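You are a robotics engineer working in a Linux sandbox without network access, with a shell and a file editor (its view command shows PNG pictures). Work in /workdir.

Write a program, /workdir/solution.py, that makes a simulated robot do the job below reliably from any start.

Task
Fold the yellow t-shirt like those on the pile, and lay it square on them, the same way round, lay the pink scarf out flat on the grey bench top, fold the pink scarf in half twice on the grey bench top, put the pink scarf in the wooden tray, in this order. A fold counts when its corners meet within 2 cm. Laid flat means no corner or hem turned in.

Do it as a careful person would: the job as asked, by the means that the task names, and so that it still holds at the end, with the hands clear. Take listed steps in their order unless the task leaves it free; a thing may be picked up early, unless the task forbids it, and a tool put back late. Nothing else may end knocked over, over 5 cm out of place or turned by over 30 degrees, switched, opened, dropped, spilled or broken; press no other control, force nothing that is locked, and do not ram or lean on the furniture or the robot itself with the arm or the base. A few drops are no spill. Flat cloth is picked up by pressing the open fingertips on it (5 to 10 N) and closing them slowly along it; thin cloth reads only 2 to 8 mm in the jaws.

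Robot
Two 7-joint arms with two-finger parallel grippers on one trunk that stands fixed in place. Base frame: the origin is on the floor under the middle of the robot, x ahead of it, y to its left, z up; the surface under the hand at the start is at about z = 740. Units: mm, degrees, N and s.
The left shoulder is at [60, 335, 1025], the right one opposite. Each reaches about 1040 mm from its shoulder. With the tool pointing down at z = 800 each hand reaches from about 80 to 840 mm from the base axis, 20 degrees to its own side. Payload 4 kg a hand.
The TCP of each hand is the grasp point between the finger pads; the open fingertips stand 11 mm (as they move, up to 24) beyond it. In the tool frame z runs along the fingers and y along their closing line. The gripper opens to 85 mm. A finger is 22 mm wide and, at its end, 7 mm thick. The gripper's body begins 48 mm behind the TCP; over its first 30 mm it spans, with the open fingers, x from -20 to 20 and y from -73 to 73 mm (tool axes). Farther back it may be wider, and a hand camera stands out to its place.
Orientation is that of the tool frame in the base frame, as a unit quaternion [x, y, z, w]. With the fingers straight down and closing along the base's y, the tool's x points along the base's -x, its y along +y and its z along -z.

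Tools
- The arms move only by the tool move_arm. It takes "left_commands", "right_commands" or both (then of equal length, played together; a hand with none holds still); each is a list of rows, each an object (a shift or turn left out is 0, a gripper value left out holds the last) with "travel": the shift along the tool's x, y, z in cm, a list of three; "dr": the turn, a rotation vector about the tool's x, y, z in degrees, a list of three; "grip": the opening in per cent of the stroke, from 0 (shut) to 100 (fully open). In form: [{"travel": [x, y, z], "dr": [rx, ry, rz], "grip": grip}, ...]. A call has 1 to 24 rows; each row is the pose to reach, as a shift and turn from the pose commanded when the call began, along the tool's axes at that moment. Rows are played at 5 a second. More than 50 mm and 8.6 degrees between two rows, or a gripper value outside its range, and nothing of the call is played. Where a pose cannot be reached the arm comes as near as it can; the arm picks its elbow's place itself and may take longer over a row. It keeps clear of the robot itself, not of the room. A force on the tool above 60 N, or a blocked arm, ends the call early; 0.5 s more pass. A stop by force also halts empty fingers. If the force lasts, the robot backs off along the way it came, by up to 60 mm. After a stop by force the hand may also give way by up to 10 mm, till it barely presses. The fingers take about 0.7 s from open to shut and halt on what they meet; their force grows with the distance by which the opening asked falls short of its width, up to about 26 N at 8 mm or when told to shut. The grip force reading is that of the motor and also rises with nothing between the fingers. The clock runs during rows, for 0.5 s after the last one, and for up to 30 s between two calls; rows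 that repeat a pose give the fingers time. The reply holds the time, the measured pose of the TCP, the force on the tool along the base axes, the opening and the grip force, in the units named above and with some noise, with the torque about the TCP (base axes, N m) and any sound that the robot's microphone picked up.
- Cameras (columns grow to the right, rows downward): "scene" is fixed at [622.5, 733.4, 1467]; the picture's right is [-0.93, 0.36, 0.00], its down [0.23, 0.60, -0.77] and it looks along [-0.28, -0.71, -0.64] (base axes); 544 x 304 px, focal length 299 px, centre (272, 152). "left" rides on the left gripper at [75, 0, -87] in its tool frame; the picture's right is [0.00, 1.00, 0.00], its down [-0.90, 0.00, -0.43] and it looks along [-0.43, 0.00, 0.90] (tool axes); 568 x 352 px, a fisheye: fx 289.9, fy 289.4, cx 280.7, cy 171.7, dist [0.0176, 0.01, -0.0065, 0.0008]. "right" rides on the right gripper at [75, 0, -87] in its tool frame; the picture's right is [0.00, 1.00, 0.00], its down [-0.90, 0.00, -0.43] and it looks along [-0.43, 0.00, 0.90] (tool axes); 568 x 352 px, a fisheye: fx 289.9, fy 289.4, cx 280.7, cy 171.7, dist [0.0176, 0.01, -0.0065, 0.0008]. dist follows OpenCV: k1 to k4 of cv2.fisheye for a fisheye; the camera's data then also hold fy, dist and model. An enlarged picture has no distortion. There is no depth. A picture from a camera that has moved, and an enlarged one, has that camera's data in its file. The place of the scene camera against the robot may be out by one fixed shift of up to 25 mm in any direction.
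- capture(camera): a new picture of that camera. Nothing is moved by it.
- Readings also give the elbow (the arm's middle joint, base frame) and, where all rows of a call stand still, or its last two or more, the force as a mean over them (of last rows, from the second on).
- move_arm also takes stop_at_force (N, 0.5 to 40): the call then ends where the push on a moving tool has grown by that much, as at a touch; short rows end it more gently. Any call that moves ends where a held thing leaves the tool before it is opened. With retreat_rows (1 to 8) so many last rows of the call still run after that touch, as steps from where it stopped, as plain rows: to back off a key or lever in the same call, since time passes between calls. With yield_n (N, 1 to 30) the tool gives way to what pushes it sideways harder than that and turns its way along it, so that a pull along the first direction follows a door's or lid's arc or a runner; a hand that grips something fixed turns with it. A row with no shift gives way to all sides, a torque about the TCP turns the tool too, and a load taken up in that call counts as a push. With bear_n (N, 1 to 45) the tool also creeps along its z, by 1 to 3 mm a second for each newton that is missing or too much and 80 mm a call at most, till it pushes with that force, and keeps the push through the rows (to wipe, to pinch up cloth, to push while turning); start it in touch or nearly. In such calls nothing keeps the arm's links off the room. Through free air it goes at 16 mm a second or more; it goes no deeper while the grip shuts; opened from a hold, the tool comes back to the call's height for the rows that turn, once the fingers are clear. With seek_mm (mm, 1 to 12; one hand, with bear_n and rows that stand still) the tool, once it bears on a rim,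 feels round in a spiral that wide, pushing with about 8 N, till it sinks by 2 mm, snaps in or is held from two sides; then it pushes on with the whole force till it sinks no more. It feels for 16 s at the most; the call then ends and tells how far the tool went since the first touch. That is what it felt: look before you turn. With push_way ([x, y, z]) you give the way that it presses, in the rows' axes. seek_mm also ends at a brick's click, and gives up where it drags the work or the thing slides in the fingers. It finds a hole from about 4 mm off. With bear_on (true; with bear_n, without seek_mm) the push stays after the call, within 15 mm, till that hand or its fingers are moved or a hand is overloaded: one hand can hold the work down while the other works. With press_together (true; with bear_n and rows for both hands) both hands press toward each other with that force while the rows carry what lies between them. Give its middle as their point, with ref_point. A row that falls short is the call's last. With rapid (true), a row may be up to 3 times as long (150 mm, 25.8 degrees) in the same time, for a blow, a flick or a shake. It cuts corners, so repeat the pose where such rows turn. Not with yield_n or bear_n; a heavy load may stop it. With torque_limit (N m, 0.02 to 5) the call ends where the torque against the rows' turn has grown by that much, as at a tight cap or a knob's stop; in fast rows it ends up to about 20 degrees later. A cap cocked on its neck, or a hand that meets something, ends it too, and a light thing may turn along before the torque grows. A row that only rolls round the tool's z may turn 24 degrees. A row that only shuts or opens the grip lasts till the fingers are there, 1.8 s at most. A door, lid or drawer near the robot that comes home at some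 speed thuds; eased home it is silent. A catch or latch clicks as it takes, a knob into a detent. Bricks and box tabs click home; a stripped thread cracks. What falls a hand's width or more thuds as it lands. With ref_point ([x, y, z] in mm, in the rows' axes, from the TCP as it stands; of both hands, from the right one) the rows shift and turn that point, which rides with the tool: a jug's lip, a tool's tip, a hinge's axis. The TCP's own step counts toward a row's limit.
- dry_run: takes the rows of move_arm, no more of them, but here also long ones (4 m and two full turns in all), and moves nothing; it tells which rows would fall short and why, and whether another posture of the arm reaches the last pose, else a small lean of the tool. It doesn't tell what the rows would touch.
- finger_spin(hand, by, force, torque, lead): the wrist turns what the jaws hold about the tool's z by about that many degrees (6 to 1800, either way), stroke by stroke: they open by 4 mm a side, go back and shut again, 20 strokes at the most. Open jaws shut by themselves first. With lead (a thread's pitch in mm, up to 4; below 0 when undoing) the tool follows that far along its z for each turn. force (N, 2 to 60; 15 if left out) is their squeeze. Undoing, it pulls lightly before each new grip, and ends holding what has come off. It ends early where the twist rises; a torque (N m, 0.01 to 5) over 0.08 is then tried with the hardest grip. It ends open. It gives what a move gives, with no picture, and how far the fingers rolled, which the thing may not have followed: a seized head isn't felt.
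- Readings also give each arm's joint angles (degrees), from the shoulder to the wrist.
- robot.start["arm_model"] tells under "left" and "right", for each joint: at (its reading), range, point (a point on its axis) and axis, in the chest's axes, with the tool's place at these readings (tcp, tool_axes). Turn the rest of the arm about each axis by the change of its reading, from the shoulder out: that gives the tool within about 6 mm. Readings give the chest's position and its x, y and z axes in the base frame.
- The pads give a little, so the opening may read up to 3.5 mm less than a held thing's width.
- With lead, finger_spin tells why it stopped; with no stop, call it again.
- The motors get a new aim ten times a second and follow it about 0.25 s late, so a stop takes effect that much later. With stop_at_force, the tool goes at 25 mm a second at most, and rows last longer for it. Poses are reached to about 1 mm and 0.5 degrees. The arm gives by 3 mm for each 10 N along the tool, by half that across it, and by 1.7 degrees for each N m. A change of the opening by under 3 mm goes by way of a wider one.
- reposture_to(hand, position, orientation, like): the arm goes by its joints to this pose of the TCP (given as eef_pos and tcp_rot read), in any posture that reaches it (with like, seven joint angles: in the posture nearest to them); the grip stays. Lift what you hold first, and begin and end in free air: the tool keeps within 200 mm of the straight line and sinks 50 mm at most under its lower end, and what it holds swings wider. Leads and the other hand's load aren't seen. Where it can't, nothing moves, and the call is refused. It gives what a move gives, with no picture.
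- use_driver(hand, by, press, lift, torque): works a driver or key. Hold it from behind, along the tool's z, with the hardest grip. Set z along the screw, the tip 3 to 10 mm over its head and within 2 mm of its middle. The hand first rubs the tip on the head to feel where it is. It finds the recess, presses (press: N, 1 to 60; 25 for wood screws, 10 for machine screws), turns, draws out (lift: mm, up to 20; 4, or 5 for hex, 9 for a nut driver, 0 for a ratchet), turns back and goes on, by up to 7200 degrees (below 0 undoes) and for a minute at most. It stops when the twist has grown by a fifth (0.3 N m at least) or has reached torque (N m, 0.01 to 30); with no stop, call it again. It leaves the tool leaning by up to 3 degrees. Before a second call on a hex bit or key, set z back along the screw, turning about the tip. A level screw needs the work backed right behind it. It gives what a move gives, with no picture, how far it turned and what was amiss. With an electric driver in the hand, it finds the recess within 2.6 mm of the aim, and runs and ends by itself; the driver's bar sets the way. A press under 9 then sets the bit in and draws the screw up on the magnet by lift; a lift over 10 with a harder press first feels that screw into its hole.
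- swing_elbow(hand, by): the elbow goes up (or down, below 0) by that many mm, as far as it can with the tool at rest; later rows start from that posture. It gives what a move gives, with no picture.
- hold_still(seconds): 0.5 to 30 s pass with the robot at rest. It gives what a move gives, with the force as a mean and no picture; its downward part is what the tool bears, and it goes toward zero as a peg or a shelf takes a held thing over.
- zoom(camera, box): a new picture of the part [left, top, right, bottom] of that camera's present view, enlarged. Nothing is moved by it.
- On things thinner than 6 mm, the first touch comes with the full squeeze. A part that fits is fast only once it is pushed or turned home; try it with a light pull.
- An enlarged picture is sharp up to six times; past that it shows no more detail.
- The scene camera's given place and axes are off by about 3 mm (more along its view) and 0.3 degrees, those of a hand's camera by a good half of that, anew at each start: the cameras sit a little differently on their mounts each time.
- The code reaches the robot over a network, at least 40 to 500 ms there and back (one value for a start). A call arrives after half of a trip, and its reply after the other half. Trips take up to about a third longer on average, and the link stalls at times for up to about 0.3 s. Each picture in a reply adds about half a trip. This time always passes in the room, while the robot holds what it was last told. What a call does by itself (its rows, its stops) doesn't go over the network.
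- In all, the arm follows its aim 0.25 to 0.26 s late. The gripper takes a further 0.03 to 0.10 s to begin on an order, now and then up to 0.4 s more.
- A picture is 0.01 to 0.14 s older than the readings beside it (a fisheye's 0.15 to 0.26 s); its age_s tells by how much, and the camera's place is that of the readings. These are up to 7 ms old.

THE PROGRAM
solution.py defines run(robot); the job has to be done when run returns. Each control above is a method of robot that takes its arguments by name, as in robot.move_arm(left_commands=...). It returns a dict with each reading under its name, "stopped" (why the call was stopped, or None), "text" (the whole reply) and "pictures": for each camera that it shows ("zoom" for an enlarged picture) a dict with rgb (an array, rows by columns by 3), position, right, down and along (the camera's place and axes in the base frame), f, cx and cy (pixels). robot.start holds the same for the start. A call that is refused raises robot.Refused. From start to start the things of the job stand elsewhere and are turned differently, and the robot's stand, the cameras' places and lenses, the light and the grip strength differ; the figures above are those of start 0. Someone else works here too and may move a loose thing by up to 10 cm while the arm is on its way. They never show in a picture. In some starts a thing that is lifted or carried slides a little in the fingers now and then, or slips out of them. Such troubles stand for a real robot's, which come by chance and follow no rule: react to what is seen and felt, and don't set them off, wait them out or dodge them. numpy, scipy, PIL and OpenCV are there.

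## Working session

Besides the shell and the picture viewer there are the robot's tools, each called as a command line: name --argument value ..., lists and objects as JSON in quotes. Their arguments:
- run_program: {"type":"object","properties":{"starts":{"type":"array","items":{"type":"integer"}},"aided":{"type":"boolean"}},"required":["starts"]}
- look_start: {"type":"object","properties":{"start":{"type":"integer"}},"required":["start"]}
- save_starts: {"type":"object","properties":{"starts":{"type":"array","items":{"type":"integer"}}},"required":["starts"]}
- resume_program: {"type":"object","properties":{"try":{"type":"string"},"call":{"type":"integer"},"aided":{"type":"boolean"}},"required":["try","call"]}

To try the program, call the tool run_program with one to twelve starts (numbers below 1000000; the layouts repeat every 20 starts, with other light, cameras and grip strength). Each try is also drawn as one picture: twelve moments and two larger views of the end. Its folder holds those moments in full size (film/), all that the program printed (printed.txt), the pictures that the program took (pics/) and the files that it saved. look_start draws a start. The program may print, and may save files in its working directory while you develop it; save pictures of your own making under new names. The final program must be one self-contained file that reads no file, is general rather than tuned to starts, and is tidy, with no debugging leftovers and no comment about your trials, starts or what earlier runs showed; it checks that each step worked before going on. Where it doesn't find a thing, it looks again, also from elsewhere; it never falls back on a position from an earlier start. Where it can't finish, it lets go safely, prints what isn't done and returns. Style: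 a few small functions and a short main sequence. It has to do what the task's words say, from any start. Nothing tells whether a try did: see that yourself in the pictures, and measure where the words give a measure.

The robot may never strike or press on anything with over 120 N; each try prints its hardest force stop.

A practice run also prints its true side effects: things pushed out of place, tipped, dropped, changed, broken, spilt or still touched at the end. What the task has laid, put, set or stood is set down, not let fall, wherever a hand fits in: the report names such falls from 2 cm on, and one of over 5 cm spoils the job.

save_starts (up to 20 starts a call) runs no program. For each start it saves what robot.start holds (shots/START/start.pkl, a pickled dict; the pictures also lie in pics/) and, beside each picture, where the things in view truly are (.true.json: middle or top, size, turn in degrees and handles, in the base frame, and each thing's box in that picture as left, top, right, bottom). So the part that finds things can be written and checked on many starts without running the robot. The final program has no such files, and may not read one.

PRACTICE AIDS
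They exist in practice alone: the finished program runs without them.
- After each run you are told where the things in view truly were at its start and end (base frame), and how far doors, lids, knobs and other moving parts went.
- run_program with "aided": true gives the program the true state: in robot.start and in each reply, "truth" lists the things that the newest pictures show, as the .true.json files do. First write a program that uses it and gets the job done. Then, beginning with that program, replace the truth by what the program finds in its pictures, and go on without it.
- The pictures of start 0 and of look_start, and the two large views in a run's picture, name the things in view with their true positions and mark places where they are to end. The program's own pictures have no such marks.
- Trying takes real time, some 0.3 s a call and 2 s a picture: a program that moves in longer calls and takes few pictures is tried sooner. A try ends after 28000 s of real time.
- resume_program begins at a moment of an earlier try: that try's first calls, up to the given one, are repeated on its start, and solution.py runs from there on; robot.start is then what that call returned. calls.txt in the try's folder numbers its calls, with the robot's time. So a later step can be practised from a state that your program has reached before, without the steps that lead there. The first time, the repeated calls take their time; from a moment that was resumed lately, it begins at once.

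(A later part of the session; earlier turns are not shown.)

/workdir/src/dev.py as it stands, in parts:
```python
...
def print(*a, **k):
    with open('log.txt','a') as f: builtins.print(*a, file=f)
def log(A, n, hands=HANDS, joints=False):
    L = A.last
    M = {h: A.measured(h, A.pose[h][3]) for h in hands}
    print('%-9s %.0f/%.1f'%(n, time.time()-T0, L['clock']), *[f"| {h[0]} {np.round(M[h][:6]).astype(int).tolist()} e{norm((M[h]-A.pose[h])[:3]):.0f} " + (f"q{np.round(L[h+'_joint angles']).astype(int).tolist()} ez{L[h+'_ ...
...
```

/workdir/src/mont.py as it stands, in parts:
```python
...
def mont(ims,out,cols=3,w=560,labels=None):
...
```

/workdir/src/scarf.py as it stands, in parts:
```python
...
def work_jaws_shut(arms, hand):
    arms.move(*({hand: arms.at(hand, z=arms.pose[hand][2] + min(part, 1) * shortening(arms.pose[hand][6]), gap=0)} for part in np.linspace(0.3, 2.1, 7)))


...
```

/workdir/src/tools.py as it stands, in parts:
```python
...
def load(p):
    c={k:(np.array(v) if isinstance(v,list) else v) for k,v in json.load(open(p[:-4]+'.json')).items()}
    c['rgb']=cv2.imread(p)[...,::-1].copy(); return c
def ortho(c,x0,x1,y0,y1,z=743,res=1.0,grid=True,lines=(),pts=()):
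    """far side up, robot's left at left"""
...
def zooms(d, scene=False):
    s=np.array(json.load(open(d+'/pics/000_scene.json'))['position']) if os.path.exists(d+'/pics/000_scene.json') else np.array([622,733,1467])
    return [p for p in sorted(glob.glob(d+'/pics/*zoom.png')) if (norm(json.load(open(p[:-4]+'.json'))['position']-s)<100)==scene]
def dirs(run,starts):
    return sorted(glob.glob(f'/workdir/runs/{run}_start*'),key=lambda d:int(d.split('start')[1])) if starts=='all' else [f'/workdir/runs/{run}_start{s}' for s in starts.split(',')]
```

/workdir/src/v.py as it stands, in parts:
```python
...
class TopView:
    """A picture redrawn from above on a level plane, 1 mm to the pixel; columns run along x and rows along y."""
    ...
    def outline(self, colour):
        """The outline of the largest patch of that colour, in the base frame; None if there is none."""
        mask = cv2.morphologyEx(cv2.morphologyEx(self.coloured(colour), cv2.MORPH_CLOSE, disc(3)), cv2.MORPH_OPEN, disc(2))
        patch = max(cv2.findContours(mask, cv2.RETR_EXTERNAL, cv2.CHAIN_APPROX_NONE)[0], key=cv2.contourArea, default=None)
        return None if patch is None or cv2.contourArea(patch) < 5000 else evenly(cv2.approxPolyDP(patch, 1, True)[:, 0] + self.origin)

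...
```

run_program --starts '[96,97,98,99,88,101,102,103,128,105,94,95]' --aided true

```text
start 96: the program ran to its end; ended at 347 s after 163 calls; force stops 0; side effects: none; picture: runs/031_start96/film.png
truly, at the start (base frame, mm): yellow t-shirt middle [621.0, -476.0, 774.0], its own corners (two of the hem, then the upper outer ends) [[559.0, -474.0, 742.0], [615.0, -475.0, 741.0], [656.0, -572.0, 741.0], [567.0, -394.0, 741.0]], the middle of its top edge [706.0, -492.0, 745.0], 20% lying open; pink scarf middle [643.0, 384.0, 757.0], its own corners [[676.0, 350.0, 741.0], [706.0, 463.0, 741.0], [545.0, 471.0, 741.0], [535.0, 269.0, 741.0]], 37% lying open; grey bench top top [598.0, -60.0, 740.0], turned 90.0 degrees; wooden tray top [361.0, 345.0, 746.0], turned -87.0 degrees; wooden tray middle [361.0, 345.0, 754.0], turned -87.0 degrees
truly, at the end (base frame, mm): yellow t-shirt middle [621.0, -476.0, 774.0], its own corners (two of the hem, then the upper outer ends) [[559.0, -474.0, 742.0], [615.0, -475.0, 741.0], [656.0, -572.0, 741.0], [567.0, -394.0, 741.0]], the middle of its top edge [706.0, -492.0, 745.0], 20% lying open; pink scarf middle [563.0, -53.0, 741.0], its own corners [[775.0, 32.0, 741.0], [486.0, 130.0, 741.0], [352.0, -143.0, 744.0], [654.0, -268.0, 741.0]], 98% lying open; grey bench top top [598.0, -60.0, 740.0], turned 90.0 degrees; wooden tray top [361.0, 345.0, 746.0], turned -87.0 degrees; folded teal t-shirt middle [371.0, -437.0, 771.0], turned -101.0 degrees; folded green t-shirt middle [381.0, -438.0, 750.0], turned -104.0 degrees; wooden tray middle [361.0, 345.0, 754.0], turned -87.0 degrees

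start 97: the program ran to its end; ended at 198 s after 91 calls; force stops 0; side effects: none; picture: runs/031_start97/film.png
truly, at the start (base frame, mm): yellow t-shirt middle [622.0, -576.0, 774.0], its own corners (two of the hem, then the upper outer ends) [[559.0, -574.0, 742.0], [615.0, -574.0, 741.0], [656.0, -672.0, 741.0], [568.0, -494.0, 741.0]], the middle of its top edge [706.0, -592.0, 745.0], 20% lying open; pink scarf middle [643.0, 284.0, 757.0], its own corners [[676.0, 250.0, 741.0], [706.0, 364.0, 741.0], [545.0, 371.0, 741.0], [535.0, 169.0, 741.0]], 37% lying open; grey bench top top [598.0, -160.0, 740.0], turned 90.0 degrees; wooden tray top [363.0, 240.0, 746.0], turned -90.0 degrees; wooden tray middle [363.0, 240.0, 754.0], turned -90.0 degrees; folded teal t-shirt middle [369.0, -533.0, 771.0], turned -101.0 degrees; folded green t-shirt middle [379.0, -535.0, 750.0], turned -103.0 degrees
truly, at the end (base frame, mm): yellow t-shirt middle [622.0, -576.0, 774.0], its own corners (two of the hem, then the upper outer ends) [[559.0, -574.0, 742.0], [615.0, -574.0, 741.0], [656.0, -672.0, 741.0], [568.0, -494.0, 741.0]], the middle of its top edge [706.0, -592.0, 745.0], 20% lying open; pink scarf middle [538.0, -125.0, 744.0], its own corners [[646.0, -89.0, 741.0], [636.0, -75.0, 741.0], [593.0, -21.0, 741.0], [590.0, -22.0, 742.0]], 29% lying open; grey bench top top [598.0, -160.0, 740.0], turned 90.0 degrees; wooden tray top [363.0, 240.0, 746.0], turned -90.0 degrees; folded teal t-shirt middle [369.0, -533.0, 771.0], turned -101.0 degrees; folded green t-shirt middle [379.0, -535.0, 750.0], turned -103.0 degrees; wooden tray middle [363.0, 240.0, 754.0], turned -90.0 degrees

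start 98: the program ran to its end; ended at 271 s after 122 calls; force stops 0; side effects: none; picture: runs/031_start98/film.png
truly, at the start (base frame, mm): yellow t-shirt middle [621.0, -576.0, 774.0], its own corners (two of the hem, then the upper outer ends) [[559.0, -574.0, 742.0], [615.0, -575.0, 741.0], [656.0, -672.0, 741.0], [567.0, -494.0, 741.0]], the middle of its top edge [706.0, -592.0, 745.0], 20% lying open; pink scarf middle [643.0, 284.0, 757.0], its own corners [[676.0, 250.0, 741.0], [706.0, 363.0, 741.0], [545.0, 371.0, 741.0], [535.0, 169.0, 741.0]], 37% lying open; grey bench top top [598.0, -160.0, 740.0], turned 90.0 degrees; wooden tray top [363.0, 240.0, 746.0], turned -90.0 degrees; wooden tray middle [363.0, 240.0, 754.0], turned -90.0 degrees; folded teal t-shirt middle [377.0, -610.0, 771.0], turned -85.0 degrees; folded green t-shirt middle [389.0, -603.0, 750.0], turned -88.0 degrees
truly, at the end (base frame, mm): yellow t-shirt middle [621.0, -576.0, 774.0], its own corners (two of the hem, then the upper outer ends) [[559.0, -574.0, 742.0], [615.0, -575.0, 741.0], [656.0, -672.0, 741.0], [567.0, -494.0, 741.0]], the middle of its top edge [706.0, -592.0, 745.0], 20% lying open; pink scarf middle [363.0, 241.0, 750.0], its own corners [[419.0, 158.0, 757.0], [437.0, 159.0, 747.0], [416.0, 139.0, 750.0], [415.0, 141.0, 753.0]], 27% lying open; grey bench top top [598.0, -160.0, 740.0], turned 90.0 degrees; wooden tray top [363.0, 240.0, 746.0], turned -90.0 degrees; folded teal t-shirt middle [377.0, -610.0, 771.0], turned -85.0 degrees; folded green t-shirt middle [389.0, -603.0, 750.0], turned -88.0 degrees; wooden tray middle [363.0, 240.0, 754.0], turned -90.0 degrees

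start 99: the program ran to its end; ended at 164 s after 63 calls; force stops 0; side effects: none; picture: runs/031_start99/film.png
truly, at the start (base frame, mm): yellow t-shirt middle [621.0, -476.0, 774.0], its own corners (two of the hem, then the upper outer ends) [[559.0, -474.0, 742.0], [615.0, -475.0, 741.0], [656.0, -572.0, 741.0], [567.0, -394.0, 741.0]], the middle of its top edge [706.0, -492.0, 745.0], 20% lying open; pink scarf middle [643.0, 384.0, 757.0], its own corners [[676.0, 350.0, 741.0], [706.0, 463.0, 741.0], [545.0, 471.0, 741.0], [535.0, 269.0, 741.0]], 37% lying open; grey bench top top [598.0, -60.0, 740.0], turned 90.0 degrees; wooden tray top [363.0, 339.0, 746.0], turned -92.0 degrees; wooden tray middle [363.0, 339.0, 754.0], turned -92.0 degrees
truly, at the end (base frame, mm): yellow t-shirt middle [621.0, -476.0, 774.0], its own corners (two of the hem, then the upper outer ends) [[559.0, -474.0, 742.0], [615.0, -475.0, 741.0], [656.0, -572.0, 741.0], [567.0, -394.0, 741.0]], the middle of its top edge [706.0, -492.0, 745.0], 20% lying open; pink scarf middle [535.0, -20.0, 742.0], its own corners [[623.0, 61.0, 741.0], [622.0, 62.0, 742.0], [578.0, 71.0, 741.0], [589.0, 66.0, 741.0]], 29% lying open; grey bench top top [598.0, -60.0, 740.0], turned 90.0 degrees; wooden tray top [363.0, 339.0, 746.0], turned -92.0 degrees; folded teal t-shirt middle [364.0, -482.0, 771.0], turned -78.0 degrees; folded green t-shirt middle [375.0, -470.0, 750.0], turned -81.0 degrees; wooden tray middle [363.0, 339.0, 754.0], turned -92.0 degrees

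start 88: the program ran to its end; ended at 183 s after 74 calls; force stops 0; side effects: none; picture: runs/031_start88/film.png
truly, at the start (base frame, mm): yellow t-shirt middle [615.0, -284.0, 774.0], its own corners (two of the hem, then the upper outer ends) [[677.0, -286.0, 742.0], [621.0, -285.0, 741.0], [580.0, -188.0, 741.0], [669.0, -366.0, 741.0]], the middle of its top edge [530.0, -268.0, 745.0], 20% lying open; pink scarf middle [643.0, 584.0, 757.0], its own corners [[676.0, 550.0, 741.0], [706.0, 663.0, 741.0], [545.0, 671.0, 741.0], [535.0, 469.0, 741.0]], 37% lying open; grey bench top top [598.0, 140.0, 740.0], turned 90.0 degrees; wooden tray top [361.0, 516.0, 746.0], turned -89.0 degrees; wooden tray middle [361.0, 516.0, 754.0], turned -89.0 degrees; folded teal t-shirt middle [367.0, -264.0, 771.0], turned -101.0 degrees; folded green t-shirt middle [377.0, -267.0, 750.0], turned -103.0 degrees
truly, at the end (base frame, mm): yellow t-shirt middle [615.0, -284.0, 774.0], its own corners (two of the hem, then the upper outer ends) [[677.0, -286.0, 742.0], [621.0, -285.0, 741.0], [580.0, -188.0, 741.0], [669.0, -366.0, 741.0]], the middle of its top edge [530.0, -268.0, 745.0], 20% lying open; pink scarf middle [526.0, 62.0, 745.0], its own corners [[611.0, -26.0, 741.0], [609.0, -25.0, 741.0], [614.0, 9.0, 741.0], [592.0, -6.0, 741.0]], 28% lying open; grey bench top top [598.0, 140.0, 740.0], turned 90.0 degrees; wooden tray top [361.0, 516.0, 746.0], turned -89.0 degrees; folded teal t-shirt middle [367.0, -264.0, 771.0], turned -101.0 degrees; wooden tray middle [361.0, 516.0, 754.0], turned -89.0 degrees; folded green t-shirt middle [377.0, -267.0, 750.0], turned -103.0 degrees

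start 101: the program ran to its end; ended at 207 s after 94 calls; force stops 0; side effects: none; picture: runs/031_start101/film.png
truly, at the start (base frame, mm): yellow t-shirt middle [622.0, -576.0, 774.0], its own corners (two of the hem, then the upper outer ends) [[559.0, -574.0, 742.0], [615.0, -574.0, 741.0], [656.0, -672.0, 741.0], [568.0, -494.0, 741.0]], the middle of its top edge [706.0, -592.0, 745.0], 20% lying open; pink scarf middle [643.0, 284.0, 757.0], its own corners [[676.0, 250.0, 741.0], [706.0, 364.0, 741.0], [545.0, 371.0, 741.0], [535.0, 169.0, 741.0]], 37% lying open; grey bench top top [598.0, -160.0, 740.0], turned 90.0 degrees; wooden tray top [363.0, 240.0, 746.0], turned -90.0 degrees; wooden tray middle [363.0, 240.0, 754.0], turned -90.0 degrees
truly, at the end (base frame, mm): yellow t-shirt middle [622.0, -576.0, 774.0], its own corners (two of the hem, then the upper outer ends) [[559.0, -574.0, 742.0], [615.0, -574.0, 741.0], [656.0, -672.0, 741.0], [568.0, -494.0, 741.0]], the middle of its top edge [706.0, -592.0, 745.0], 20% lying open; pink scarf middle [361.0, 231.0, 749.0], its own corners [[424.0, 140.0, 749.0], [427.0, 139.0, 750.0], [425.0, 141.0, 751.0], [426.0, 142.0, 747.0]], 26% lying open; grey bench top top [598.0, -160.0, 740.0], turned 90.0 degrees; wooden tray top [363.0, 240.0, 746.0], turned -90.0 degrees; wooden tray middle [363.0, 240.0, 754.0], turned -90.0 degrees

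start 102: the program ran to its end; ended at 249 s after 109 calls; force stops 0; side effects: none; picture: runs/031_start102/film.png
truly, at the start (base frame, mm): yellow t-shirt middle [615.0, -684.0, 774.0], its own corners (two of the hem, then the upper outer ends) [[677.0, -685.0, 742.0], [622.0, -685.0, 741.0], [580.0, -587.0, 741.0], [669.0, -765.0, 741.0]], the middle of its top edge [530.0, -668.0, 745.0], 20% lying open; pink scarf middle [643.0, 184.0, 757.0], its own corners [[676.0, 150.0, 741.0], [706.0, 264.0, 741.0], [545.0, 271.0, 741.0], [535.0, 69.0, 741.0]], 37% lying open; grey bench top top [598.0, -260.0, 740.0], turned 90.0 degrees; wooden tray top [364.0, 122.0, 746.0], turned -90.0 degrees; wooden tray middle [364.0, 122.0, 754.0], turned -90.0 degrees
truly, at the end (base frame, mm): yellow t-shirt middle [615.0, -684.0, 774.0], its own corners (two of the hem, then the upper outer ends) [[677.0, -685.0, 742.0], [622.0, -685.0, 741.0], [580.0, -587.0, 741.0], [669.0, -765.0, 741.0]], the middle of its top edge [530.0, -668.0, 745.0], 20% lying open; pink scarf middle [354.0, 115.0, 749.0], its own corners [[401.0, 9.0, 747.0], [404.0, 9.0, 749.0], [416.0, 32.0, 751.0], [420.0, 24.0, 747.0]], 27% lying open; grey bench top top [598.0, -260.0, 740.0], turned 90.0 degrees; wooden tray top [364.0, 122.0, 746.0], turned -90.0 degrees; wooden tray middle [364.0, 122.0, 754.0], turned -90.0 degrees

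start 103: the program ran to its end; ended at 183 s after 74 calls; force stops 0; side effects: none; picture: runs/031_start103/film.png
truly, at the start (base frame, mm): yellow t-shirt middle [622.0, -576.0, 774.0], its own corners (two of the hem, then the upper outer ends) [[559.0, -574.0, 742.0], [615.0, -574.0, 741.0], [656.0, -672.0, 741.0], [568.0, -494.0, 741.0]], the middle of its top edge [706.0, -592.0, 745.0], 20% lying open; pink scarf middle [643.0, 284.0, 757.0], its own corners [[676.0, 250.0, 741.0], [706.0, 364.0, 741.0], [545.0, 371.0, 741.0], [535.0, 169.0, 741.0]], 37% lying open; grey bench top top [598.0, -160.0, 740.0], turned 90.0 degrees; wooden tray top [363.0, 240.0, 746.0], turned -90.0 degrees; wooden tray middle [363.0, 240.0, 754.0], turned -90.0 degrees
truly, at the end (base frame, mm): yellow t-shirt middle [622.0, -576.0, 774.0], its own corners (two of the hem, then the upper outer ends) [[559.0, -574.0, 742.0], [615.0, -574.0, 741.0], [656.0, -672.0, 741.0], [568.0, -494.0, 741.0]], the middle of its top edge [706.0, -592.0, 745.0], 20% lying open; pink scarf middle [531.0, -118.0, 743.0], its own corners [[624.0, -40.0, 742.0], [604.0, -31.0, 741.0], [580.0, -26.0, 741.0], [584.0, -26.0, 741.0]], 28% lying open; grey bench top top [598.0, -160.0, 740.0], turned 90.0 degrees; wooden tray top [363.0, 240.0, 746.0], turned -90.0 degrees; folded teal t-shirt middle [367.0, -615.0, 771.0], turned -92.0 degrees; folded green t-shirt middle [377.0, -614.0, 750.0], turned -94.0 degrees; wooden tray middle [363.0, 240.0, 754.0], turned -90.0 degrees

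start 128: the program ran to its end; ended at 219 s after 105 calls; force stops 0; side effects: none; picture: runs/031_start128/film.png
truly, at the start (base frame, mm): yellow t-shirt middle [615.0, -284.0, 774.0], its own corners (two of the hem, then the upper outer ends) [[677.0, -286.0, 742.0], [621.0, -285.0, 741.0], [580.0, -188.0, 741.0], [669.0, -366.0, 741.0]], the middle of its top edge [530.0, -268.0, 745.0], 20% lying open; pink scarf middle [643.0, 584.0, 757.0], its own corners [[676.0, 550.0, 741.0], [706.0, 663.0, 741.0], [545.0, 671.0, 741.0], [535.0, 469.0, 741.0]], 37% lying open; grey bench top top [598.0, 140.0, 740.0], turned 90.0 degrees; wooden tray top [361.0, 516.0, 746.0], turned -89.0 degrees; wooden tray middle [361.0, 516.0, 754.0], turned -89.0 degrees; folded teal t-shirt middle [367.0, -264.0, 771.0], turned -101.0 degrees; folded green t-shirt middle [377.0, -267.0, 750.0], turned -103.0 degrees
truly, at the end (base frame, mm): yellow t-shirt middle [615.0, -284.0, 774.0], its own corners (two of the hem, then the upper outer ends) [[677.0, -286.0, 742.0], [621.0, -285.0, 741.0], [580.0, -188.0, 741.0], [669.0, -366.0, 741.0]], the middle of its top edge [530.0, -268.0, 745.0], 20% lying open; pink scarf middle [364.0, 521.0, 748.0], its own corners [[300.0, 427.0, 754.0], [295.0, 428.0, 747.0], [291.0, 435.0, 747.0], [299.0, 440.0, 753.0]], 27% lying open; grey bench top top [598.0, 140.0, 740.0], turned 90.0 degrees; wooden tray top [361.0, 516.0, 746.0], turned -89.0 degrees; wooden tray middle [361.0, 516.0, 754.0], turned -89.0 degrees; folded teal t-shirt middle [367.0, -264.0, 771.0], turned -101.0 degrees; folded green t-shirt middle [377.0, -267.0, 750.0], turned -103.0 degrees

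start 105: the program ran to its end; ended at 211 s after 96 calls; force stops 0; side effects: none; picture: runs/031_start105/film.png
truly, at the start (base frame, mm): yellow t-shirt middle [621.0, -576.0, 774.0], its own corners (two of the hem, then the upper outer ends) [[559.0, -574.0, 742.0], [615.0, -575.0, 741.0], [656.0, -672.0, 741.0], [567.0, -494.0, 741.0]], the middle of its top edge [706.0, -592.0, 745.0], 20% lying open; pink scarf middle [643.0, 284.0, 757.0], its own corners [[676.0, 250.0, 741.0], [706.0, 363.0, 741.0], [545.0, 371.0, 741.0], [535.0, 169.0, 741.0]], 37% lying open; grey bench top top [598.0, -160.0, 740.0], turned 90.0 degrees; wooden tray top [363.0, 240.0, 746.0], turned -90.0 degrees; wooden tray middle [363.0, 240.0, 754.0], turned -90.0 degrees
truly, at the end (base frame, mm): yellow t-shirt middle [621.0, -576.0, 774.0], its own corners (two of the hem, then the upper outer ends) [[559.0, -574.0, 742.0], [615.0, -575.0, 741.0], [656.0, -672.0, 741.0], [567.0, -494.0, 741.0]], the middle of its top edge [706.0, -592.0, 745.0], 20% lying open; pink scarf middle [357.0, 237.0, 749.0], its own corners [[418.0, 141.0, 750.0], [416.0, 139.0, 751.0], [407.0, 153.0, 755.0], [423.0, 146.0, 747.0]], 26% lying open; grey bench top top [598.0, -160.0, 740.0], turned 90.0 degrees; wooden tray top [363.0, 240.0, 746.0], turned -90.0 degrees; wooden tray middle [363.0, 240.0, 754.0], turned -90.0 degrees

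start 94: the program ran to its end; ended at 238 s after 107 calls; force stops 0; side effects: none; picture: runs/031_start94/film.png
truly, at the start (base frame, mm): yellow t-shirt middle [622.0, -576.0, 774.0], its own corners (two of the hem, then the upper outer ends) [[559.0, -574.0, 742.0], [615.0, -574.0, 741.0], [656.0, -672.0, 741.0], [568.0, -494.0, 741.0]], the middle of its top edge [706.0, -592.0, 745.0], 20% lying open; pink scarf middle [643.0, 284.0, 757.0], its own corners [[676.0, 250.0, 741.0], [706.0, 364.0, 741.0], [545.0, 371.0, 741.0], [535.0, 169.0, 741.0]], 37% lying open; grey bench top top [598.0, -160.0, 740.0], turned 90.0 degrees; wooden tray top [363.0, 240.0, 746.0], turned -90.0 degrees; wooden tray middle [363.0, 240.0, 754.0], turned -90.0 degrees
truly, at the end (base frame, mm): yellow t-shirt middle [622.0, -576.0, 774.0], its own corners (two of the hem, then the upper outer ends) [[559.0, -574.0, 742.0], [615.0, -574.0, 741.0], [656.0, -672.0, 741.0], [568.0, -494.0, 741.0]], the middle of its top edge [706.0, -592.0, 745.0], 20% lying open; pink scarf middle [534.0, -126.0, 746.0], its own corners [[602.0, -35.0, 741.0], [594.0, -49.0, 741.0], [633.0, -116.0, 744.0], [600.0, -34.0, 741.0]], 26% lying open; grey bench top top [598.0, -160.0, 740.0], turned 90.0 degrees; wooden tray top [363.0, 240.0, 746.0], turned -90.0 degrees; folded teal t-shirt middle [351.0, -603.0, 771.0], turned -81.0 degrees; folded green t-shirt middle [362.0, -592.0, 750.0], turned -84.0 degrees; wooden tray middle [363.0, 240.0, 754.0], turned -90.0 degrees

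start 95: the program ran to its end; ended at 198 s after 80 calls; force stops 0; side effects: none; picture: runs/031_start95/film.png
truly, at the start (base frame, mm): yellow t-shirt middle [622.0, -576.0, 774.0], its own corners (two of the hem, then the upper outer ends) [[559.0, -574.0, 742.0], [615.0, -574.0, 741.0], [656.0, -672.0, 741.0], [568.0, -494.0, 741.0]], the middle of its top edge [706.0, -592.0, 745.0], 20% lying open; pink scarf middle [643.0, 284.0, 757.0], its own corners [[676.0, 250.0, 741.0], [706.0, 364.0, 741.0], [545.0, 371.0, 741.0], [535.0, 169.0, 741.0]], 37% lying open; grey bench top top [598.0, -160.0, 740.0], turned 90.0 degrees; wooden tray top [363.0, 240.0, 746.0], turned -90.0 degrees; wooden tray middle [363.0, 240.0, 754.0], turned -90.0 degrees
truly, at the end (base frame, mm): yellow t-shirt middle [622.0, -576.0, 774.0], its own corners (two of the hem, then the upper outer ends) [[559.0, -574.0, 742.0], [615.0, -574.0, 741.0], [656.0, -672.0, 741.0], [568.0, -494.0, 741.0]], the middle of its top edge [706.0, -592.0, 745.0], 20% lying open; pink scarf middle [356.0, 235.0, 749.0], its own corners [[411.0, 136.0, 748.0], [414.0, 151.0, 750.0], [419.0, 138.0, 747.0], [415.0, 136.0, 747.0]], 26% lying open; grey bench top top [598.0, -160.0, 740.0], turned 90.0 degrees; wooden tray top [363.0, 240.0, 746.0], turned -90.0 degrees; wooden tray middle [363.0, 240.0, 754.0], turned -90.0 degrees
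```

```bash
cd /workdir && cat > s.sh <<'E'
#!/bin/bash
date; for d in $(ls -d /workdir/runs/$1_start* | sort -V); do echo "== ${d##*start} $(head -1 $d/log.txt | cut -c33-) $(grep -h -E "^flat" $d/log.txt | tail -n +2 | cut -d' ' -f2,3 | tr '\n' ';')"; grep -h -E "^(>>|MISHAP|off|work_jaws_shut)" $d/log.txt | sed -E 's/^work_jaws_shut.* (F\[.*w[0-9.]+).*/  arch \1/' | cut -c1-120; grep -h '!' $d/log.txt | sed 's/hand out of reach, approached as far as the arm can//' | cut -c1-110 | head -2; done
E
chmod +x s.sh; ./s.sh 031
```

```text
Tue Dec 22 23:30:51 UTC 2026
== 88  (38, 1) 0.91 [5,2,26,4];0.97 [2,5,1,3];
>> fold1 [171,342] [[3,-165],[0,-169],[-1,166],[-1,168]] z [1,1,1,2] max 337
  arch F[1, 1, 4] w3.2
>> fold2 [181,191] [[-14,8],[10,22],[1,-14],[2,-16]] z [1,1,1,1] max 39
>> square [180,186] [[-14,6],[8,21],[2,-13],[4,-14]] z [1,1,1,1] max 35
MISHAP the corners do not meet after the second fold
== 94  (38, 1) 0.72 [6,7,53,4];0.90 [10,6,6,14];0.92 [4,9,14,5];0.91 [11,9,12,2];
>> fold1 [170,339] [[1,166],[-6,165],[1,-164],[4,-167]] z [2,1,1,2] max 333
  arch F[0, -1, 0] w2.8
>> fold2 [187,181] [[-12,7],[27,-58],[-8,24],[-8,27]] z [1,4,1,1] max 91
>> square [188,178] [[-13,10],[26,-58],[-7,24],[-5,24]] z [1,4,1,1] max 88
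MISHAP the corners do not meet after the second fold
== 95  (48, 2) 0.91 [9,7,6,7];
>> fold1 [170,338] [[1,166],[-3,167],[-2,-167],[4,-166]] z [4,1,1,1] max 333
  arch F[0, 0, 0] w3.6
>> fold2 [175,172] [[-7,3],[1,-3],[4,-1],[1,0]] z [1,1,1,3] max 11
>> square [174,171] [[-3,0],[1,-1],[2,0],[1,0]] z [1,1,2,3] max 5
>> tray [175,179] [[2,4],[4,0],[4,-4],[-11,-1]] z [7,7,8,10] max 15
off [3,-13] -13
== 96  (38, 0) 0.72 [7,7,51,5];0.86 [8,6,33,4];0.95 [3,18,8,1];0.91 [25,10,3,2];0.90 [22,12,3,5];0.91 [24,10,3,4];0.89 [25,10,4,5];0.90 [25,11,3,6];0.91 [23,11,3,3];
MISHAP the scarf does not lie flat
== 97  (48, 1) 0.85 [8,3,49,5];0.88 [3,4,43,5];0.96 [5,1,3,4];
>> fold1 [172,342] [[-1,169],[0,166],[-1,-169],[2,-166]] z [4,1,1,1] max 337
  arch F[1, -1, 0] w6.2
  arch F[-1, 1, 0] w6.2
>> fold2 [193,220] [[-24,32],[-27,32],[32,-40],[20,-25]] z [1,2,1,1] max 93
>> square [197,210] [[-23,31],[-26,30],[30,-37],[20,-23]] z [1,2,1,1] max 87
MISHAP the corners do not meet after the second fold
== 98  (38, 2) 0.71 [7,10,53,6];0.83 [32,3,2,9];0.89 [16,8,9,7];0.95 [6,2,8,3];
>> fold1 [172,345] [[3,162],[-5,171],[0,-166],[3,-168]] z [1,1,1,7] max 338
  arch F[-1, -1, 0] w3.6
>> fold2 [179,171] [[-31,-15],[13,4],[10,5],[8,6]] z [1,1,3,12] max 47
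>> square [179,171] [[-30,-14],[12,4],[10,4],[9,6]] z [1,2,2,16] max 46
>> tray [182,187] [[-10,15],[10,-6],[8,-7],[-9,-3]] z [7,10,13,17] max 29
off [-4,-1] -14
MISHAP the scarf lies in the tray, but its corners no longer meet
== 99  (48, 0) 0.96 [8,5,3,4];
>> fold1 [172,344] [[0,164],[-1,167],[-2,-166],[3,-165]] z [7,1,1,1] max 332
  arch F[-1, 0, 0] w4.0
>> fold2 [188,184] [[-28,7],[-16,3],[22,-5],[22,-5]] z [1,1,1,2] max 51
>> square [186,180] [[-25,6],[-14,1],[20,-4],[19,-3]] z [1,1,1,2] max 46
MISHAP the corners do not meet after the second fold
== 101  (48, 2) 0.77 [8,7,51,5];0.95 [6,4,1,6];
>> fold1 [171,339] [[2,166],[-1,169],[1,-167],[-2,-167]] z [1,1,1,4] max 335
  arch F[1, 1, 0] w3.5
>> fold2 [173,171] [[-6,-1],[1,-1],[3,3],[3,-1]] z [1,3,5,6] max 9
>> square [171,172] [[-4,-2],[1,-2],[2,4],[2,0]] z [1,1,2,4] max 7
>> tray [174,172] [[-2,1],[0,-2],[2,1],[0,0]] z [7,9,10,11] max 3
off [6,-5] -9
== 102  (38, 0) 0.69 [7,8,52,8];0.93 [4,3,3,14];0.96 [4,4,5,6];
>> fold1 [170,340] [[4,166],[-1,169],[0,-166],[-3,-168]] z [1,1,1,4] max 336
  arch F[0, 0, 0] w3.6
>> fold2 [172,174] [[-13,7],[8,-6],[5,0],[1,-1]] z [1,1,3,6] max 24
>> square [173,173] [[-14,6],[8,-6],[5,-1],[0,1]] z [1,1,2,3] max 25
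>> tray [183,175] [[-5,10],[10,-9],[10,-6],[-14,6]] z [7,7,9,11] max 27
off [7,-11] -14
== 103  (48, 1) 0.87 [10,6,17,7];0.94 [6,4,3,8];
>> fold1 [171,338] [[-6,168],[-4,167],[4,-169],[6,-167]] z [4,1,3,4] max 337
  arch F[0, 0, 0] w4.8
>> fold2 [195,186] [[-19,12],[-14,10],[29,-18],[5,-3]] z [1,1,6,2] max 56
>> square [189,179] [[-18,5],[-14,5],[26,-9],[6,0]] z [1,1,2,1] max 46
MISHAP the corners do not meet after the second fold
== 105  (48, 0) 0.78 [11,4,56,6];0.94 [6,5,4,9];
>> fold1 [170,337] [[7,166],[3,168],[-2,-167],[-7,-168]] z [4,1,1,3] max 336
  arch F[0, 0, 1] w3.6
>> fold2 [172,172] [[-10,6],[3,0],[5,0],[3,-6]] z [1,3,4,5] max 17
>> square [171,171] [[-7,2],[2,0],[2,0],[3,-2]] z [1,2,3,5] max 10
>> tray [178,169] [[-1,7],[4,2],[6,0],[-8,-9]] z [7,10,11,15] max 17
off [1,-9] -11
== 128  (38, 2) 0.89 [6,7,28,5];0.96 [2,5,7,2];
>> fold1 [171,340] [[3,-165],[3,-167],[-4,168],[-1,164]] z [4,1,5,5] max 335
  arch F[0, 0, 3] w3.7
>> fold2 [173,172] [[-10,-3],[3,1],[6,1],[1,0]] z [1,1,7,7] max 16
>> square [171,171] [[-6,0],[2,0],[4,2],[0,-1]] z [1,1,11,11] max 10
>> tray [178,176] [[-3,-5],[4,-1],[6,4],[-8,3]] z [7,7,14,13] max 13
off [-5,6] 7
   ! 99 left : row 1 (row 1: joint 1 at its end (1 is at the shoulder); short by 3.0 mm and 0.0 degrees)
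   ! 100 left : row 1
```

```bash
cd /workdir
cat > src/stage.py <<'E'
"""stage.py RUN starts label[,label] cols: the picture taken just before each '>> label' line"""
exec(open('/workdir/src/tools.py').read())
run,starts,labels,cols=sys.argv[1:5]; ims=[];L=[]; W=1560//int(cols)
for d in dirs(run,starts):
    P=zooms(d); n=-1
    for line in open(d+'/log.txt'):
        if line.startswith('   pic') and 'scene' not in line: n+=1
        if any(line.startswith(('>> '+l, l)) for l in labels.split(',')):
            c=load(P[n]); o=TopView(c,c['position'][1]).outline(os.environ.get('C','pink')); m=(o.max(0)+o.min(0))/2; h=np.ptp(o,axis=0).max()/2+15
            ims.append(cv2.resize(ortho(c,m[0]-h,m[0]+h,m[1]-h,m[1]+h,z=744,res=2*h/W),(W,W))); L.append(d.split('start')[1]+':'+line[:9].strip('> '))
mont(ims,'/workdir/v/m.png',int(cols),W,L)
E
python3 src/stage.py 031 all fold2 4; cp v/m.png v/a.png; python3 src/stage.py 031 96 flat 5
```

```text
(no output)
```

View /workdir/v/a.png

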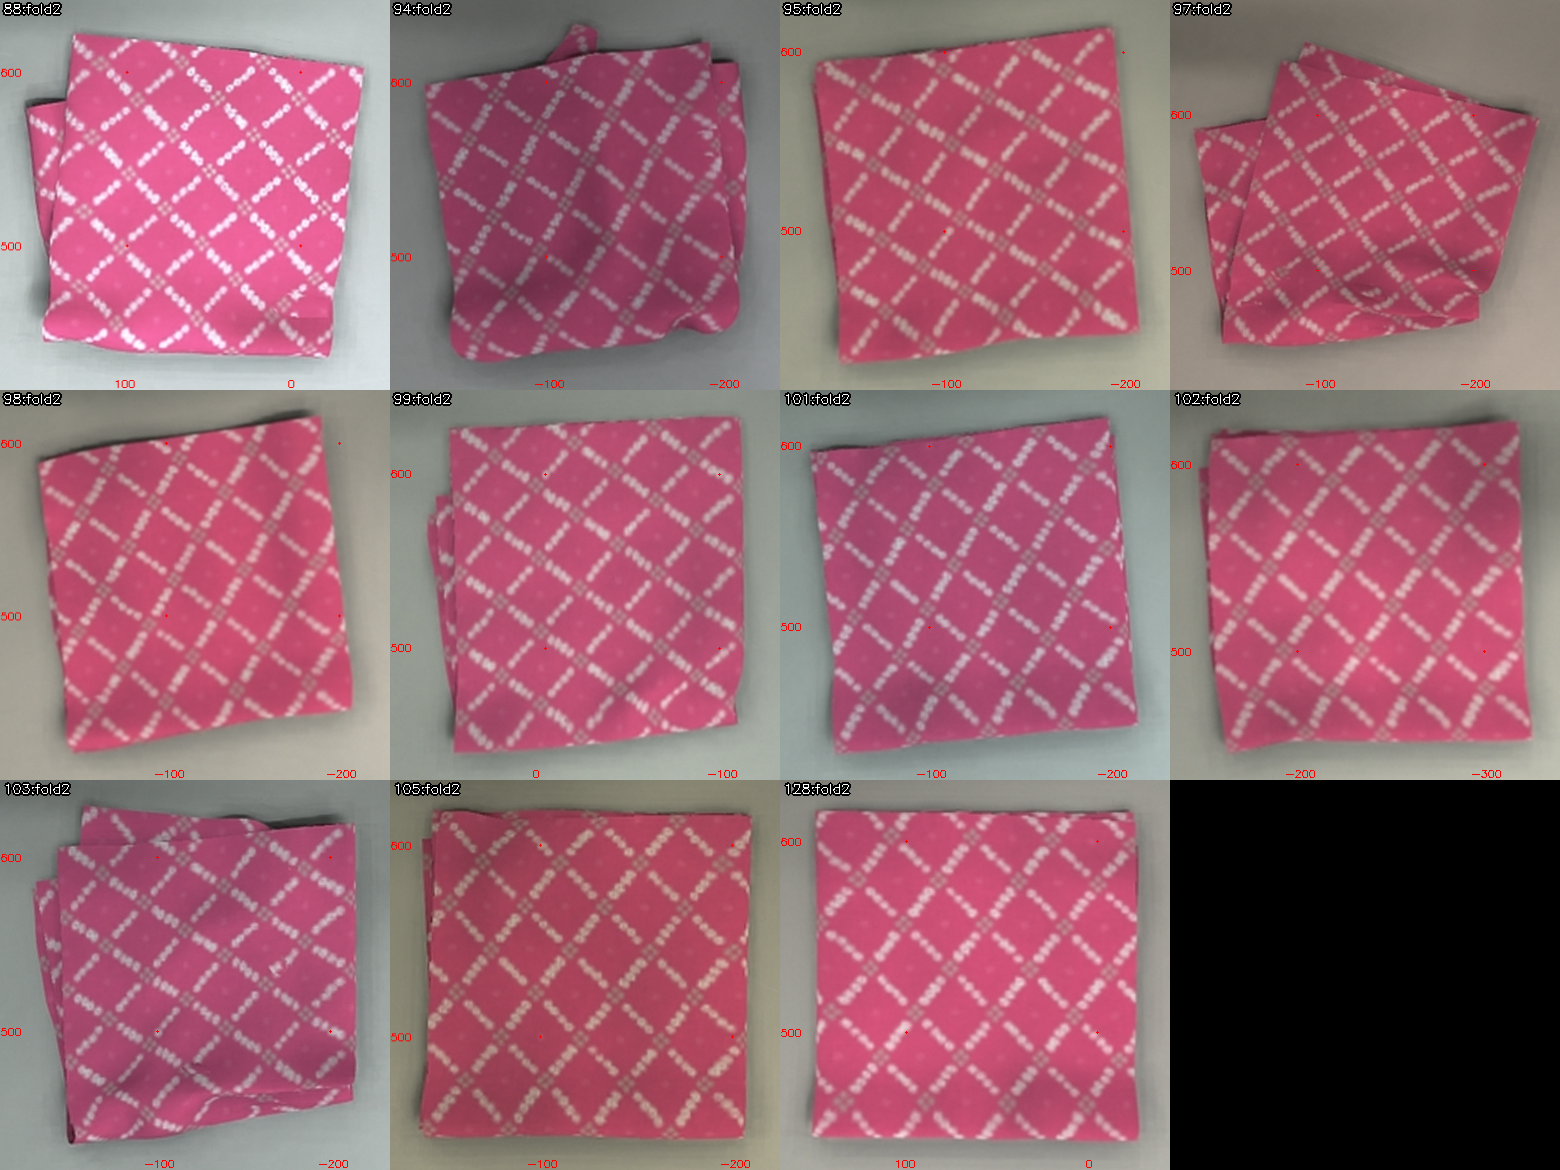

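View /workdir/v/m.png

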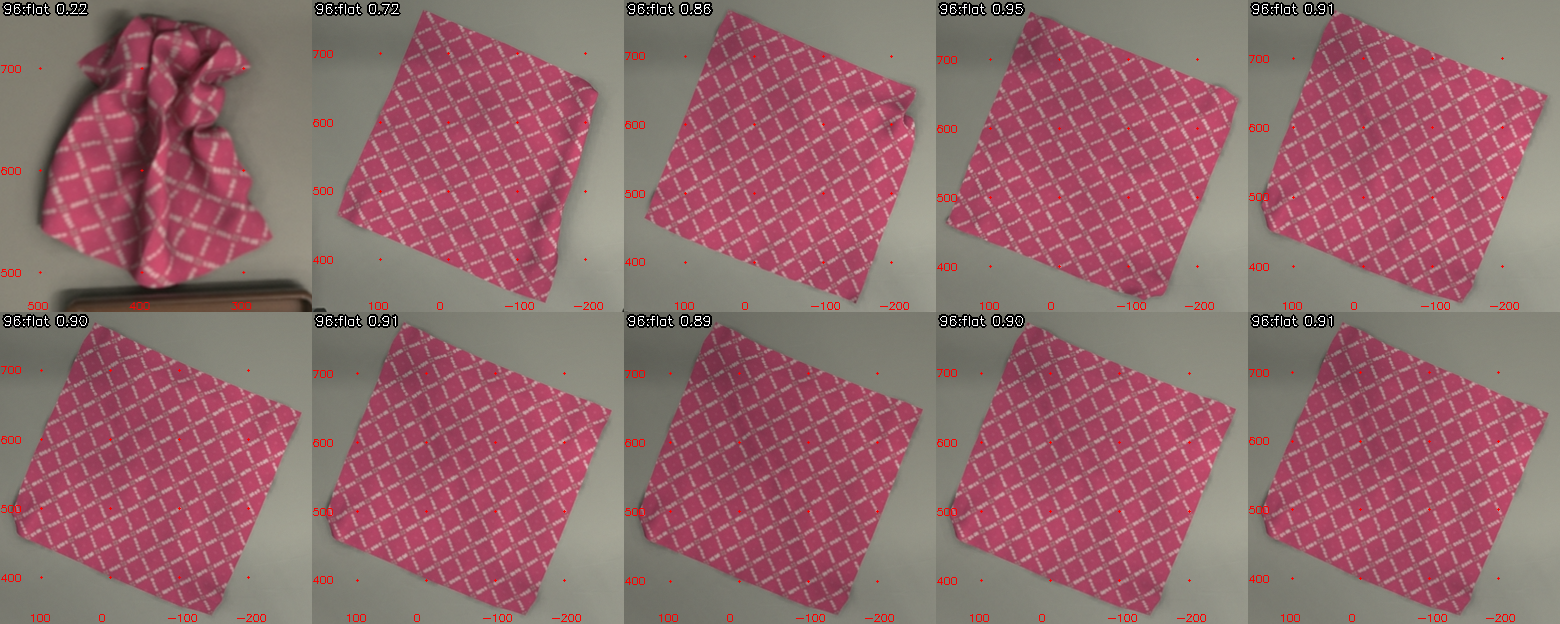

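```bash
cd /workdir && grep -E "truth pink|^pinch|^stretch" runs/031_start96/log.txt | tail -14 | cut -c1-190; python3 -c "
import cv2
im=cv2.imread('runs/031_start96/film.png'); print(im.shape)"; ls runs/031_start96/film
```

```text
pinch     762/207.0 | l [733, -16, 802, -24, 8, -4] e2 F[-1, 0, 0] w2.0 el-12 q-5 | r [641, -227, 800, -21, 0, 0] e3 F[0, 0, 0] w1.9 el-1 q-30
stretch   780/210.7 | l [546, 80, 1089, -24, 0, 0] e0 F[-1, 0, 0] w2.0 el-15 q-5 | r [448, -139, 1087, -21, 0, 0] e0 F[0, 1, 1] w1.9 el-7 q-48
   truth pink {own_corners: [[777, 30, 743], [484, 129, 741], [349, -147, 744], [649, -274, 741]], lies_open: 0.98, top_z: 752.0}
pinch     878/237.3 | l [739, -6, 802, -24, 8, -3] e2 F[-1, 1, 0] w2.1 el-11 q-4 | r [646, -219, 801, -19, 0, 0] e3 F[0, 1, 0] w2.0 el-11 q-31
stretch   897/241.1 | l [546, 80, 1092, -25, 0, 0] e0 F[-1, -2, 0] w2.1 el-15 q-4 | r [448, -139, 1091, -20, 0, 0] e0 F[1, 1, 0] w2.0 el-7 q-47
   truth pink {own_corners: [[779, 32, 741], [485, 129, 741], [351, -146, 744], [651, -271, 741]], lies_open: 0.97, top_z: 752.0}
pinch     978/267.2 | l [740, -4, 800, -24, 8, -3] e1 F[0, 0, 0] w2.0 el-12 q-3 | r [649, -215, 801, -18, 0, 0] e1 F[0, 0, -1] w2.0 el-12 q-31
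stretch   995/271.1 | l [548, 80, 1091, -26, 0, 0] e0 F[-1, -2, 1] w2.0 el-16 q-3 | r [447, -138, 1090, -19, 0, 0] e0 F[1, 1, 0] w2.3 el-12 q-48
   truth pink {own_corners: [[777, 32, 741], [484, 129, 741], [350, -147, 744], [651, -272, 741]], lies_open: 0.97, top_z: 752.0}
pinch     1068/296.1 | l [738, -4, 799, -24, 8, -4] e2 F[-1, 1, 1] w2.0 el-12 q-3 | r [649, -218, 800, -19, 0, 0] e1 F[0, -1, 0] w2.4 el-16 q-33
stretch   1083/300.7 | l [546, 82, 1088, -26, 0, 0] e0 F[-1, -2, 0] w2.0 el-16 q-3 | r [449, -137, 1092, -21, 0, 0] e0 F[1, 1, 0] w2.4 el-10 q-49
   truth pink {own_corners: [[777, 25, 741], [485, 129, 741], [346, -148, 744], [644, -279, 741]], lies_open: 0.98, top_z: 751.0}
pinch     1149/324.4 | l [737, -13, 800, -24, 8, -4] e2 F[0, 0, 0] w2.0 el-11 q-4 | r [642, -223, 799, -19, 0, 0] e2 F[0, 1, 0] w1.9 el-18 q-32
stretch   1166/328.8 | l [547, 79, 1091, -24, 0, 0] e0 F[-1, -1, -1] w2.0 el-14 q-5 | r [448, -140, 1088, -19, 0, 0] e0 F[1, 2, 0] w1.9 el-19 q-47
(1000, 1280, 3)
00_0s.png
01_25s.png
02_49s.png
03_67s.png
04_92s.png
05_110s.png
06_141s.png
07_167s.png
08_209s.png
09_246s.png
10_308s.png
11_347s.png
```

```bash
cd /workdir && cat > src/w2.py <<'E'
import re,glob,sys
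for run in sys.argv[1:]:
  for d in sorted(glob.glob(f'/workdir/runs/{run}_start*'),key=lambda d:int(d.split('start')[1])):
    L=open(d+'/log.txt').read().split('\n'); I=[i for i,l in enumerate(L) if l.startswith('>> fold')]
    for a,b in zip(I,I[1:]):
        if 'fold1' in L[b]: continue
        out=[]
        for l in L[a+1:b]:
            if l.startswith(('shut','work_jaws_shut','carry','hang','laid')):
                out.append(l[0]+':'+'/'.join(h+w+(f'F{f}' if l[0] in 'sw' else '') for h,f,w in re.findall(r'\| ([lr]) .*?F\[.*?(-?\d+)\] w([\d.]+)',l)))
        print(d[-12:].replace('start',''), L[0][33:], ' '.join(out), '=>', re.sub(r'>> fold\d? \[.*?\] | z.*\]','',L[b]))
E
python3 src/w2.py 026 030 031
```

```text
s/026_0  s:l70.7F0/r4.7F2 s:l4.0F0/r2.2F0 h:l3.7/r2.2 l:l3.7/r2.2 => [[-18,4],[8,-6],[6,1],[4,0]] max 28
s/026_2  s:l80.3F0/r4.2F4 s:l3.3F0/r4.2F0 h:l3.3/r4.2 l:l3.3/r4.2 => [[-9,1],[9,-11],[10,-5],[-11,14]] max 32
s/026_3  s:l70.1F0/r4.7F8 s:l3.7F1/r4.1F0 h:l3.7/r4.1 l:l3.7/r4.1 => [[-17,6],[9,-6],[12,-7],[-5,6]] max 31
s/026_5  s:l80.3F1/r3.7F2 s:l6.4F7/r2.9F0 h:l3.8/r2.9 l:l2.9/r2.9 => [[-6,-25],[18,-4],[-5,15],[-6,15]] max 40
s/026_6  s:l69.9F0/r3.1F2 s:l5.3F5/r3.1F0 h:l3.1/r3.1 l:l3.1/r3.1 => [[-10,2],[4,0],[4,2],[2,-4]] max 15
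s/026_8  s:l6.0F2/r80.0F0 s:l3.9F1/r14.1F9 h:l3.9/r13.5 l:l3.9/r14.3 => [[-10,-2],[4,5],[8,2],[-1,-4]] max 18
s/026_9  s:l69.8F0/r4.3F3 s:l4.9F6/r4.3F0 h:l3.5/r3.9 l:l3.5/r3.9 => [[-40,-10],[16,2],[12,7],[10,0]] max 57
/026_11  s:l80.1F0/r2.9F2 s:l6.1F8/r3.2F0 h:l3.4/r2.8 l:l3.4/r2.8 => [[-33,3],[16,0],[22,-8],[-5,6]] max 56
/026_16  s:l70.3F0/r6.2F3 s:l4.0F0/r4.0F0 h:l4.0/r4.0 l:l4.0/r4.0 => [[-16,7],[12,-6],[12,-6],[-8,4]] max 30
/026_19  s:l70.4F0/r4.0F5 s:l3.2F0/r3.7F0 h:l3.6/r3.7 l:l3.6/r3.7 => [[-22,11],[8,-5],[7,-4],[7,-1]] max 34
/030_62 25 18 2 s:r4.8F2 c:r4.8 c:l4.1/r4.8 c:l4.5/r4.6 => [[-32,16],[14,-9],[12,-6],[7,-2]] max 52
/030_63 38 18 0 s:r4.0F6 c:r3.8 c:l4.9/r3.8 c:l4.5/r3.8 => [[-5,-1],[2,0],[2,1],[2,1]] max 7
/030_64 25 26 1 s:r5.4F4 c:r5.4 c:l3.5/r4.9 c:l3.5/r4.9 => [[-7,3],[2,1],[3,1],[3,-4]] max 12
/030_65 38 26 2 s:r4.0F5 c:r4.0 c:l3.5/r4.0 c:l3.5/r3.5 => [[-7,2],[-1,0],[4,0],[5,-4]] max 13
/030_67 38 18 1 s:r6.2F3 c:r3.8 c:l3.6/r3.8 c:l3.6/r3.8 => [[-7,2],[2,-3],[2,1],[3,1]] max 10
/030_68 25 26 2 s:l7.5F4 c:l3.6 c:l3.9/r11.2 c:l3.9/r11.2 => [[-22,-40],[15,59],[30,30],[-24,-48]] max 113
/030_69 38 26 0 s:r3.8F1 c:r3.8 c:l3.2/r3.1 c:l3.2/r3.1 => [[-24,17],[-21,11],[24,-13],[22,-15]] max 56
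/030_76 38 18 2 s:r7.0F5 c:r2.6 c:l3.6/r2.6 c:l3.6/r2.6 => [[-18,-15],[6,3],[8,6],[6,5]] max 33
/031_88 (38, 1) s:l9.6F2 c:l4.5 w:l4.5F1/r3.2F4 c:l4.0/r3.2 c:l3.4/r3.2 => [[-14,8],[10,22],[1,-14],[2,-16]] max 39
/031_94 (38, 1) s:r2.8F3 c:r2.8 w:l2.8F1/r2.8F0 c:l2.1/r2.8 c:l2.1/r2.8 => [[-12,7],[27,-58],[-8,24],[-8,27]] max 91
/031_95 (48, 2) s:r3.6F4 c:r3.6 w:l3.0F0/r3.6F0 c:l3.0/r3.6 c:l3.0/r3.6 => [[-7,3],[1,-3],[4,-1],[1,0]] max 11
/031_97 (48, 1) s:r8.0F4 c:r6.2 w:l13.0F0/r6.2F0 w:l3.1F3/r6.2F0 c:l3.1/r6.2 c:l3.1/r6.2 => [[-24,32],[-27,32],[32,-40],[20,-25]] max 93
/031_98 (38, 2) s:r6.7F4 c:r3.6 w:l3.4F4/r3.6F0 c:l3.1/r3.6 c:l3.3/r3.6 => [[-31,-15],[13,4],[10,5],[8,6]] max 47
/031_99 (48, 0) s:r4.4F1 c:r4.0 w:l3.3F1/r4.0F0 c:l3.3/r4.0 c:l3.3/r3.6 => [[-28,7],[-16,3],[22,-5],[22,-5]] max 51
031_101 (48, 2) s:r3.8F3 c:r3.5 w:l3.9F1/r3.5F0 c:l3.9/r3.5 c:l3.9/r3.5 => [[-6,-1],[1,-1],[3,3],[3,-1]] max 9
031_102 (38, 0) s:r3.6F2 c:r3.6 w:l3.0F0/r3.6F0 c:l3.0/r3.6 c:l3.0/r3.6 => [[-13,7],[8,-6],[5,0],[1,-1]] max 24
031_103 (48, 1) s:r8.9F3 c:r4.8 w:l5.7F3/r4.8F0 c:l3.3/r4.8 c:l3.3/r4.8 => [[-19,12],[-14,10],[29,-18],[5,-3]] max 56
031_105 (48, 0) s:r4.0F3 c:r3.6 w:l6.0F5/r3.6F1 c:l4.2/r3.6 c:l4.2/r3.6 => [[-10,6],[3,0],[5,0],[3,-6]] max 17
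031_128 (38, 2) s:l2.9F2 c:l2.9 w:l2.9F0/r3.7F3 c:l2.9/r3.8 c:l2.9/r3.8 => [[-10,-3],[3,1],[6,1],[1,0]] max 16
```

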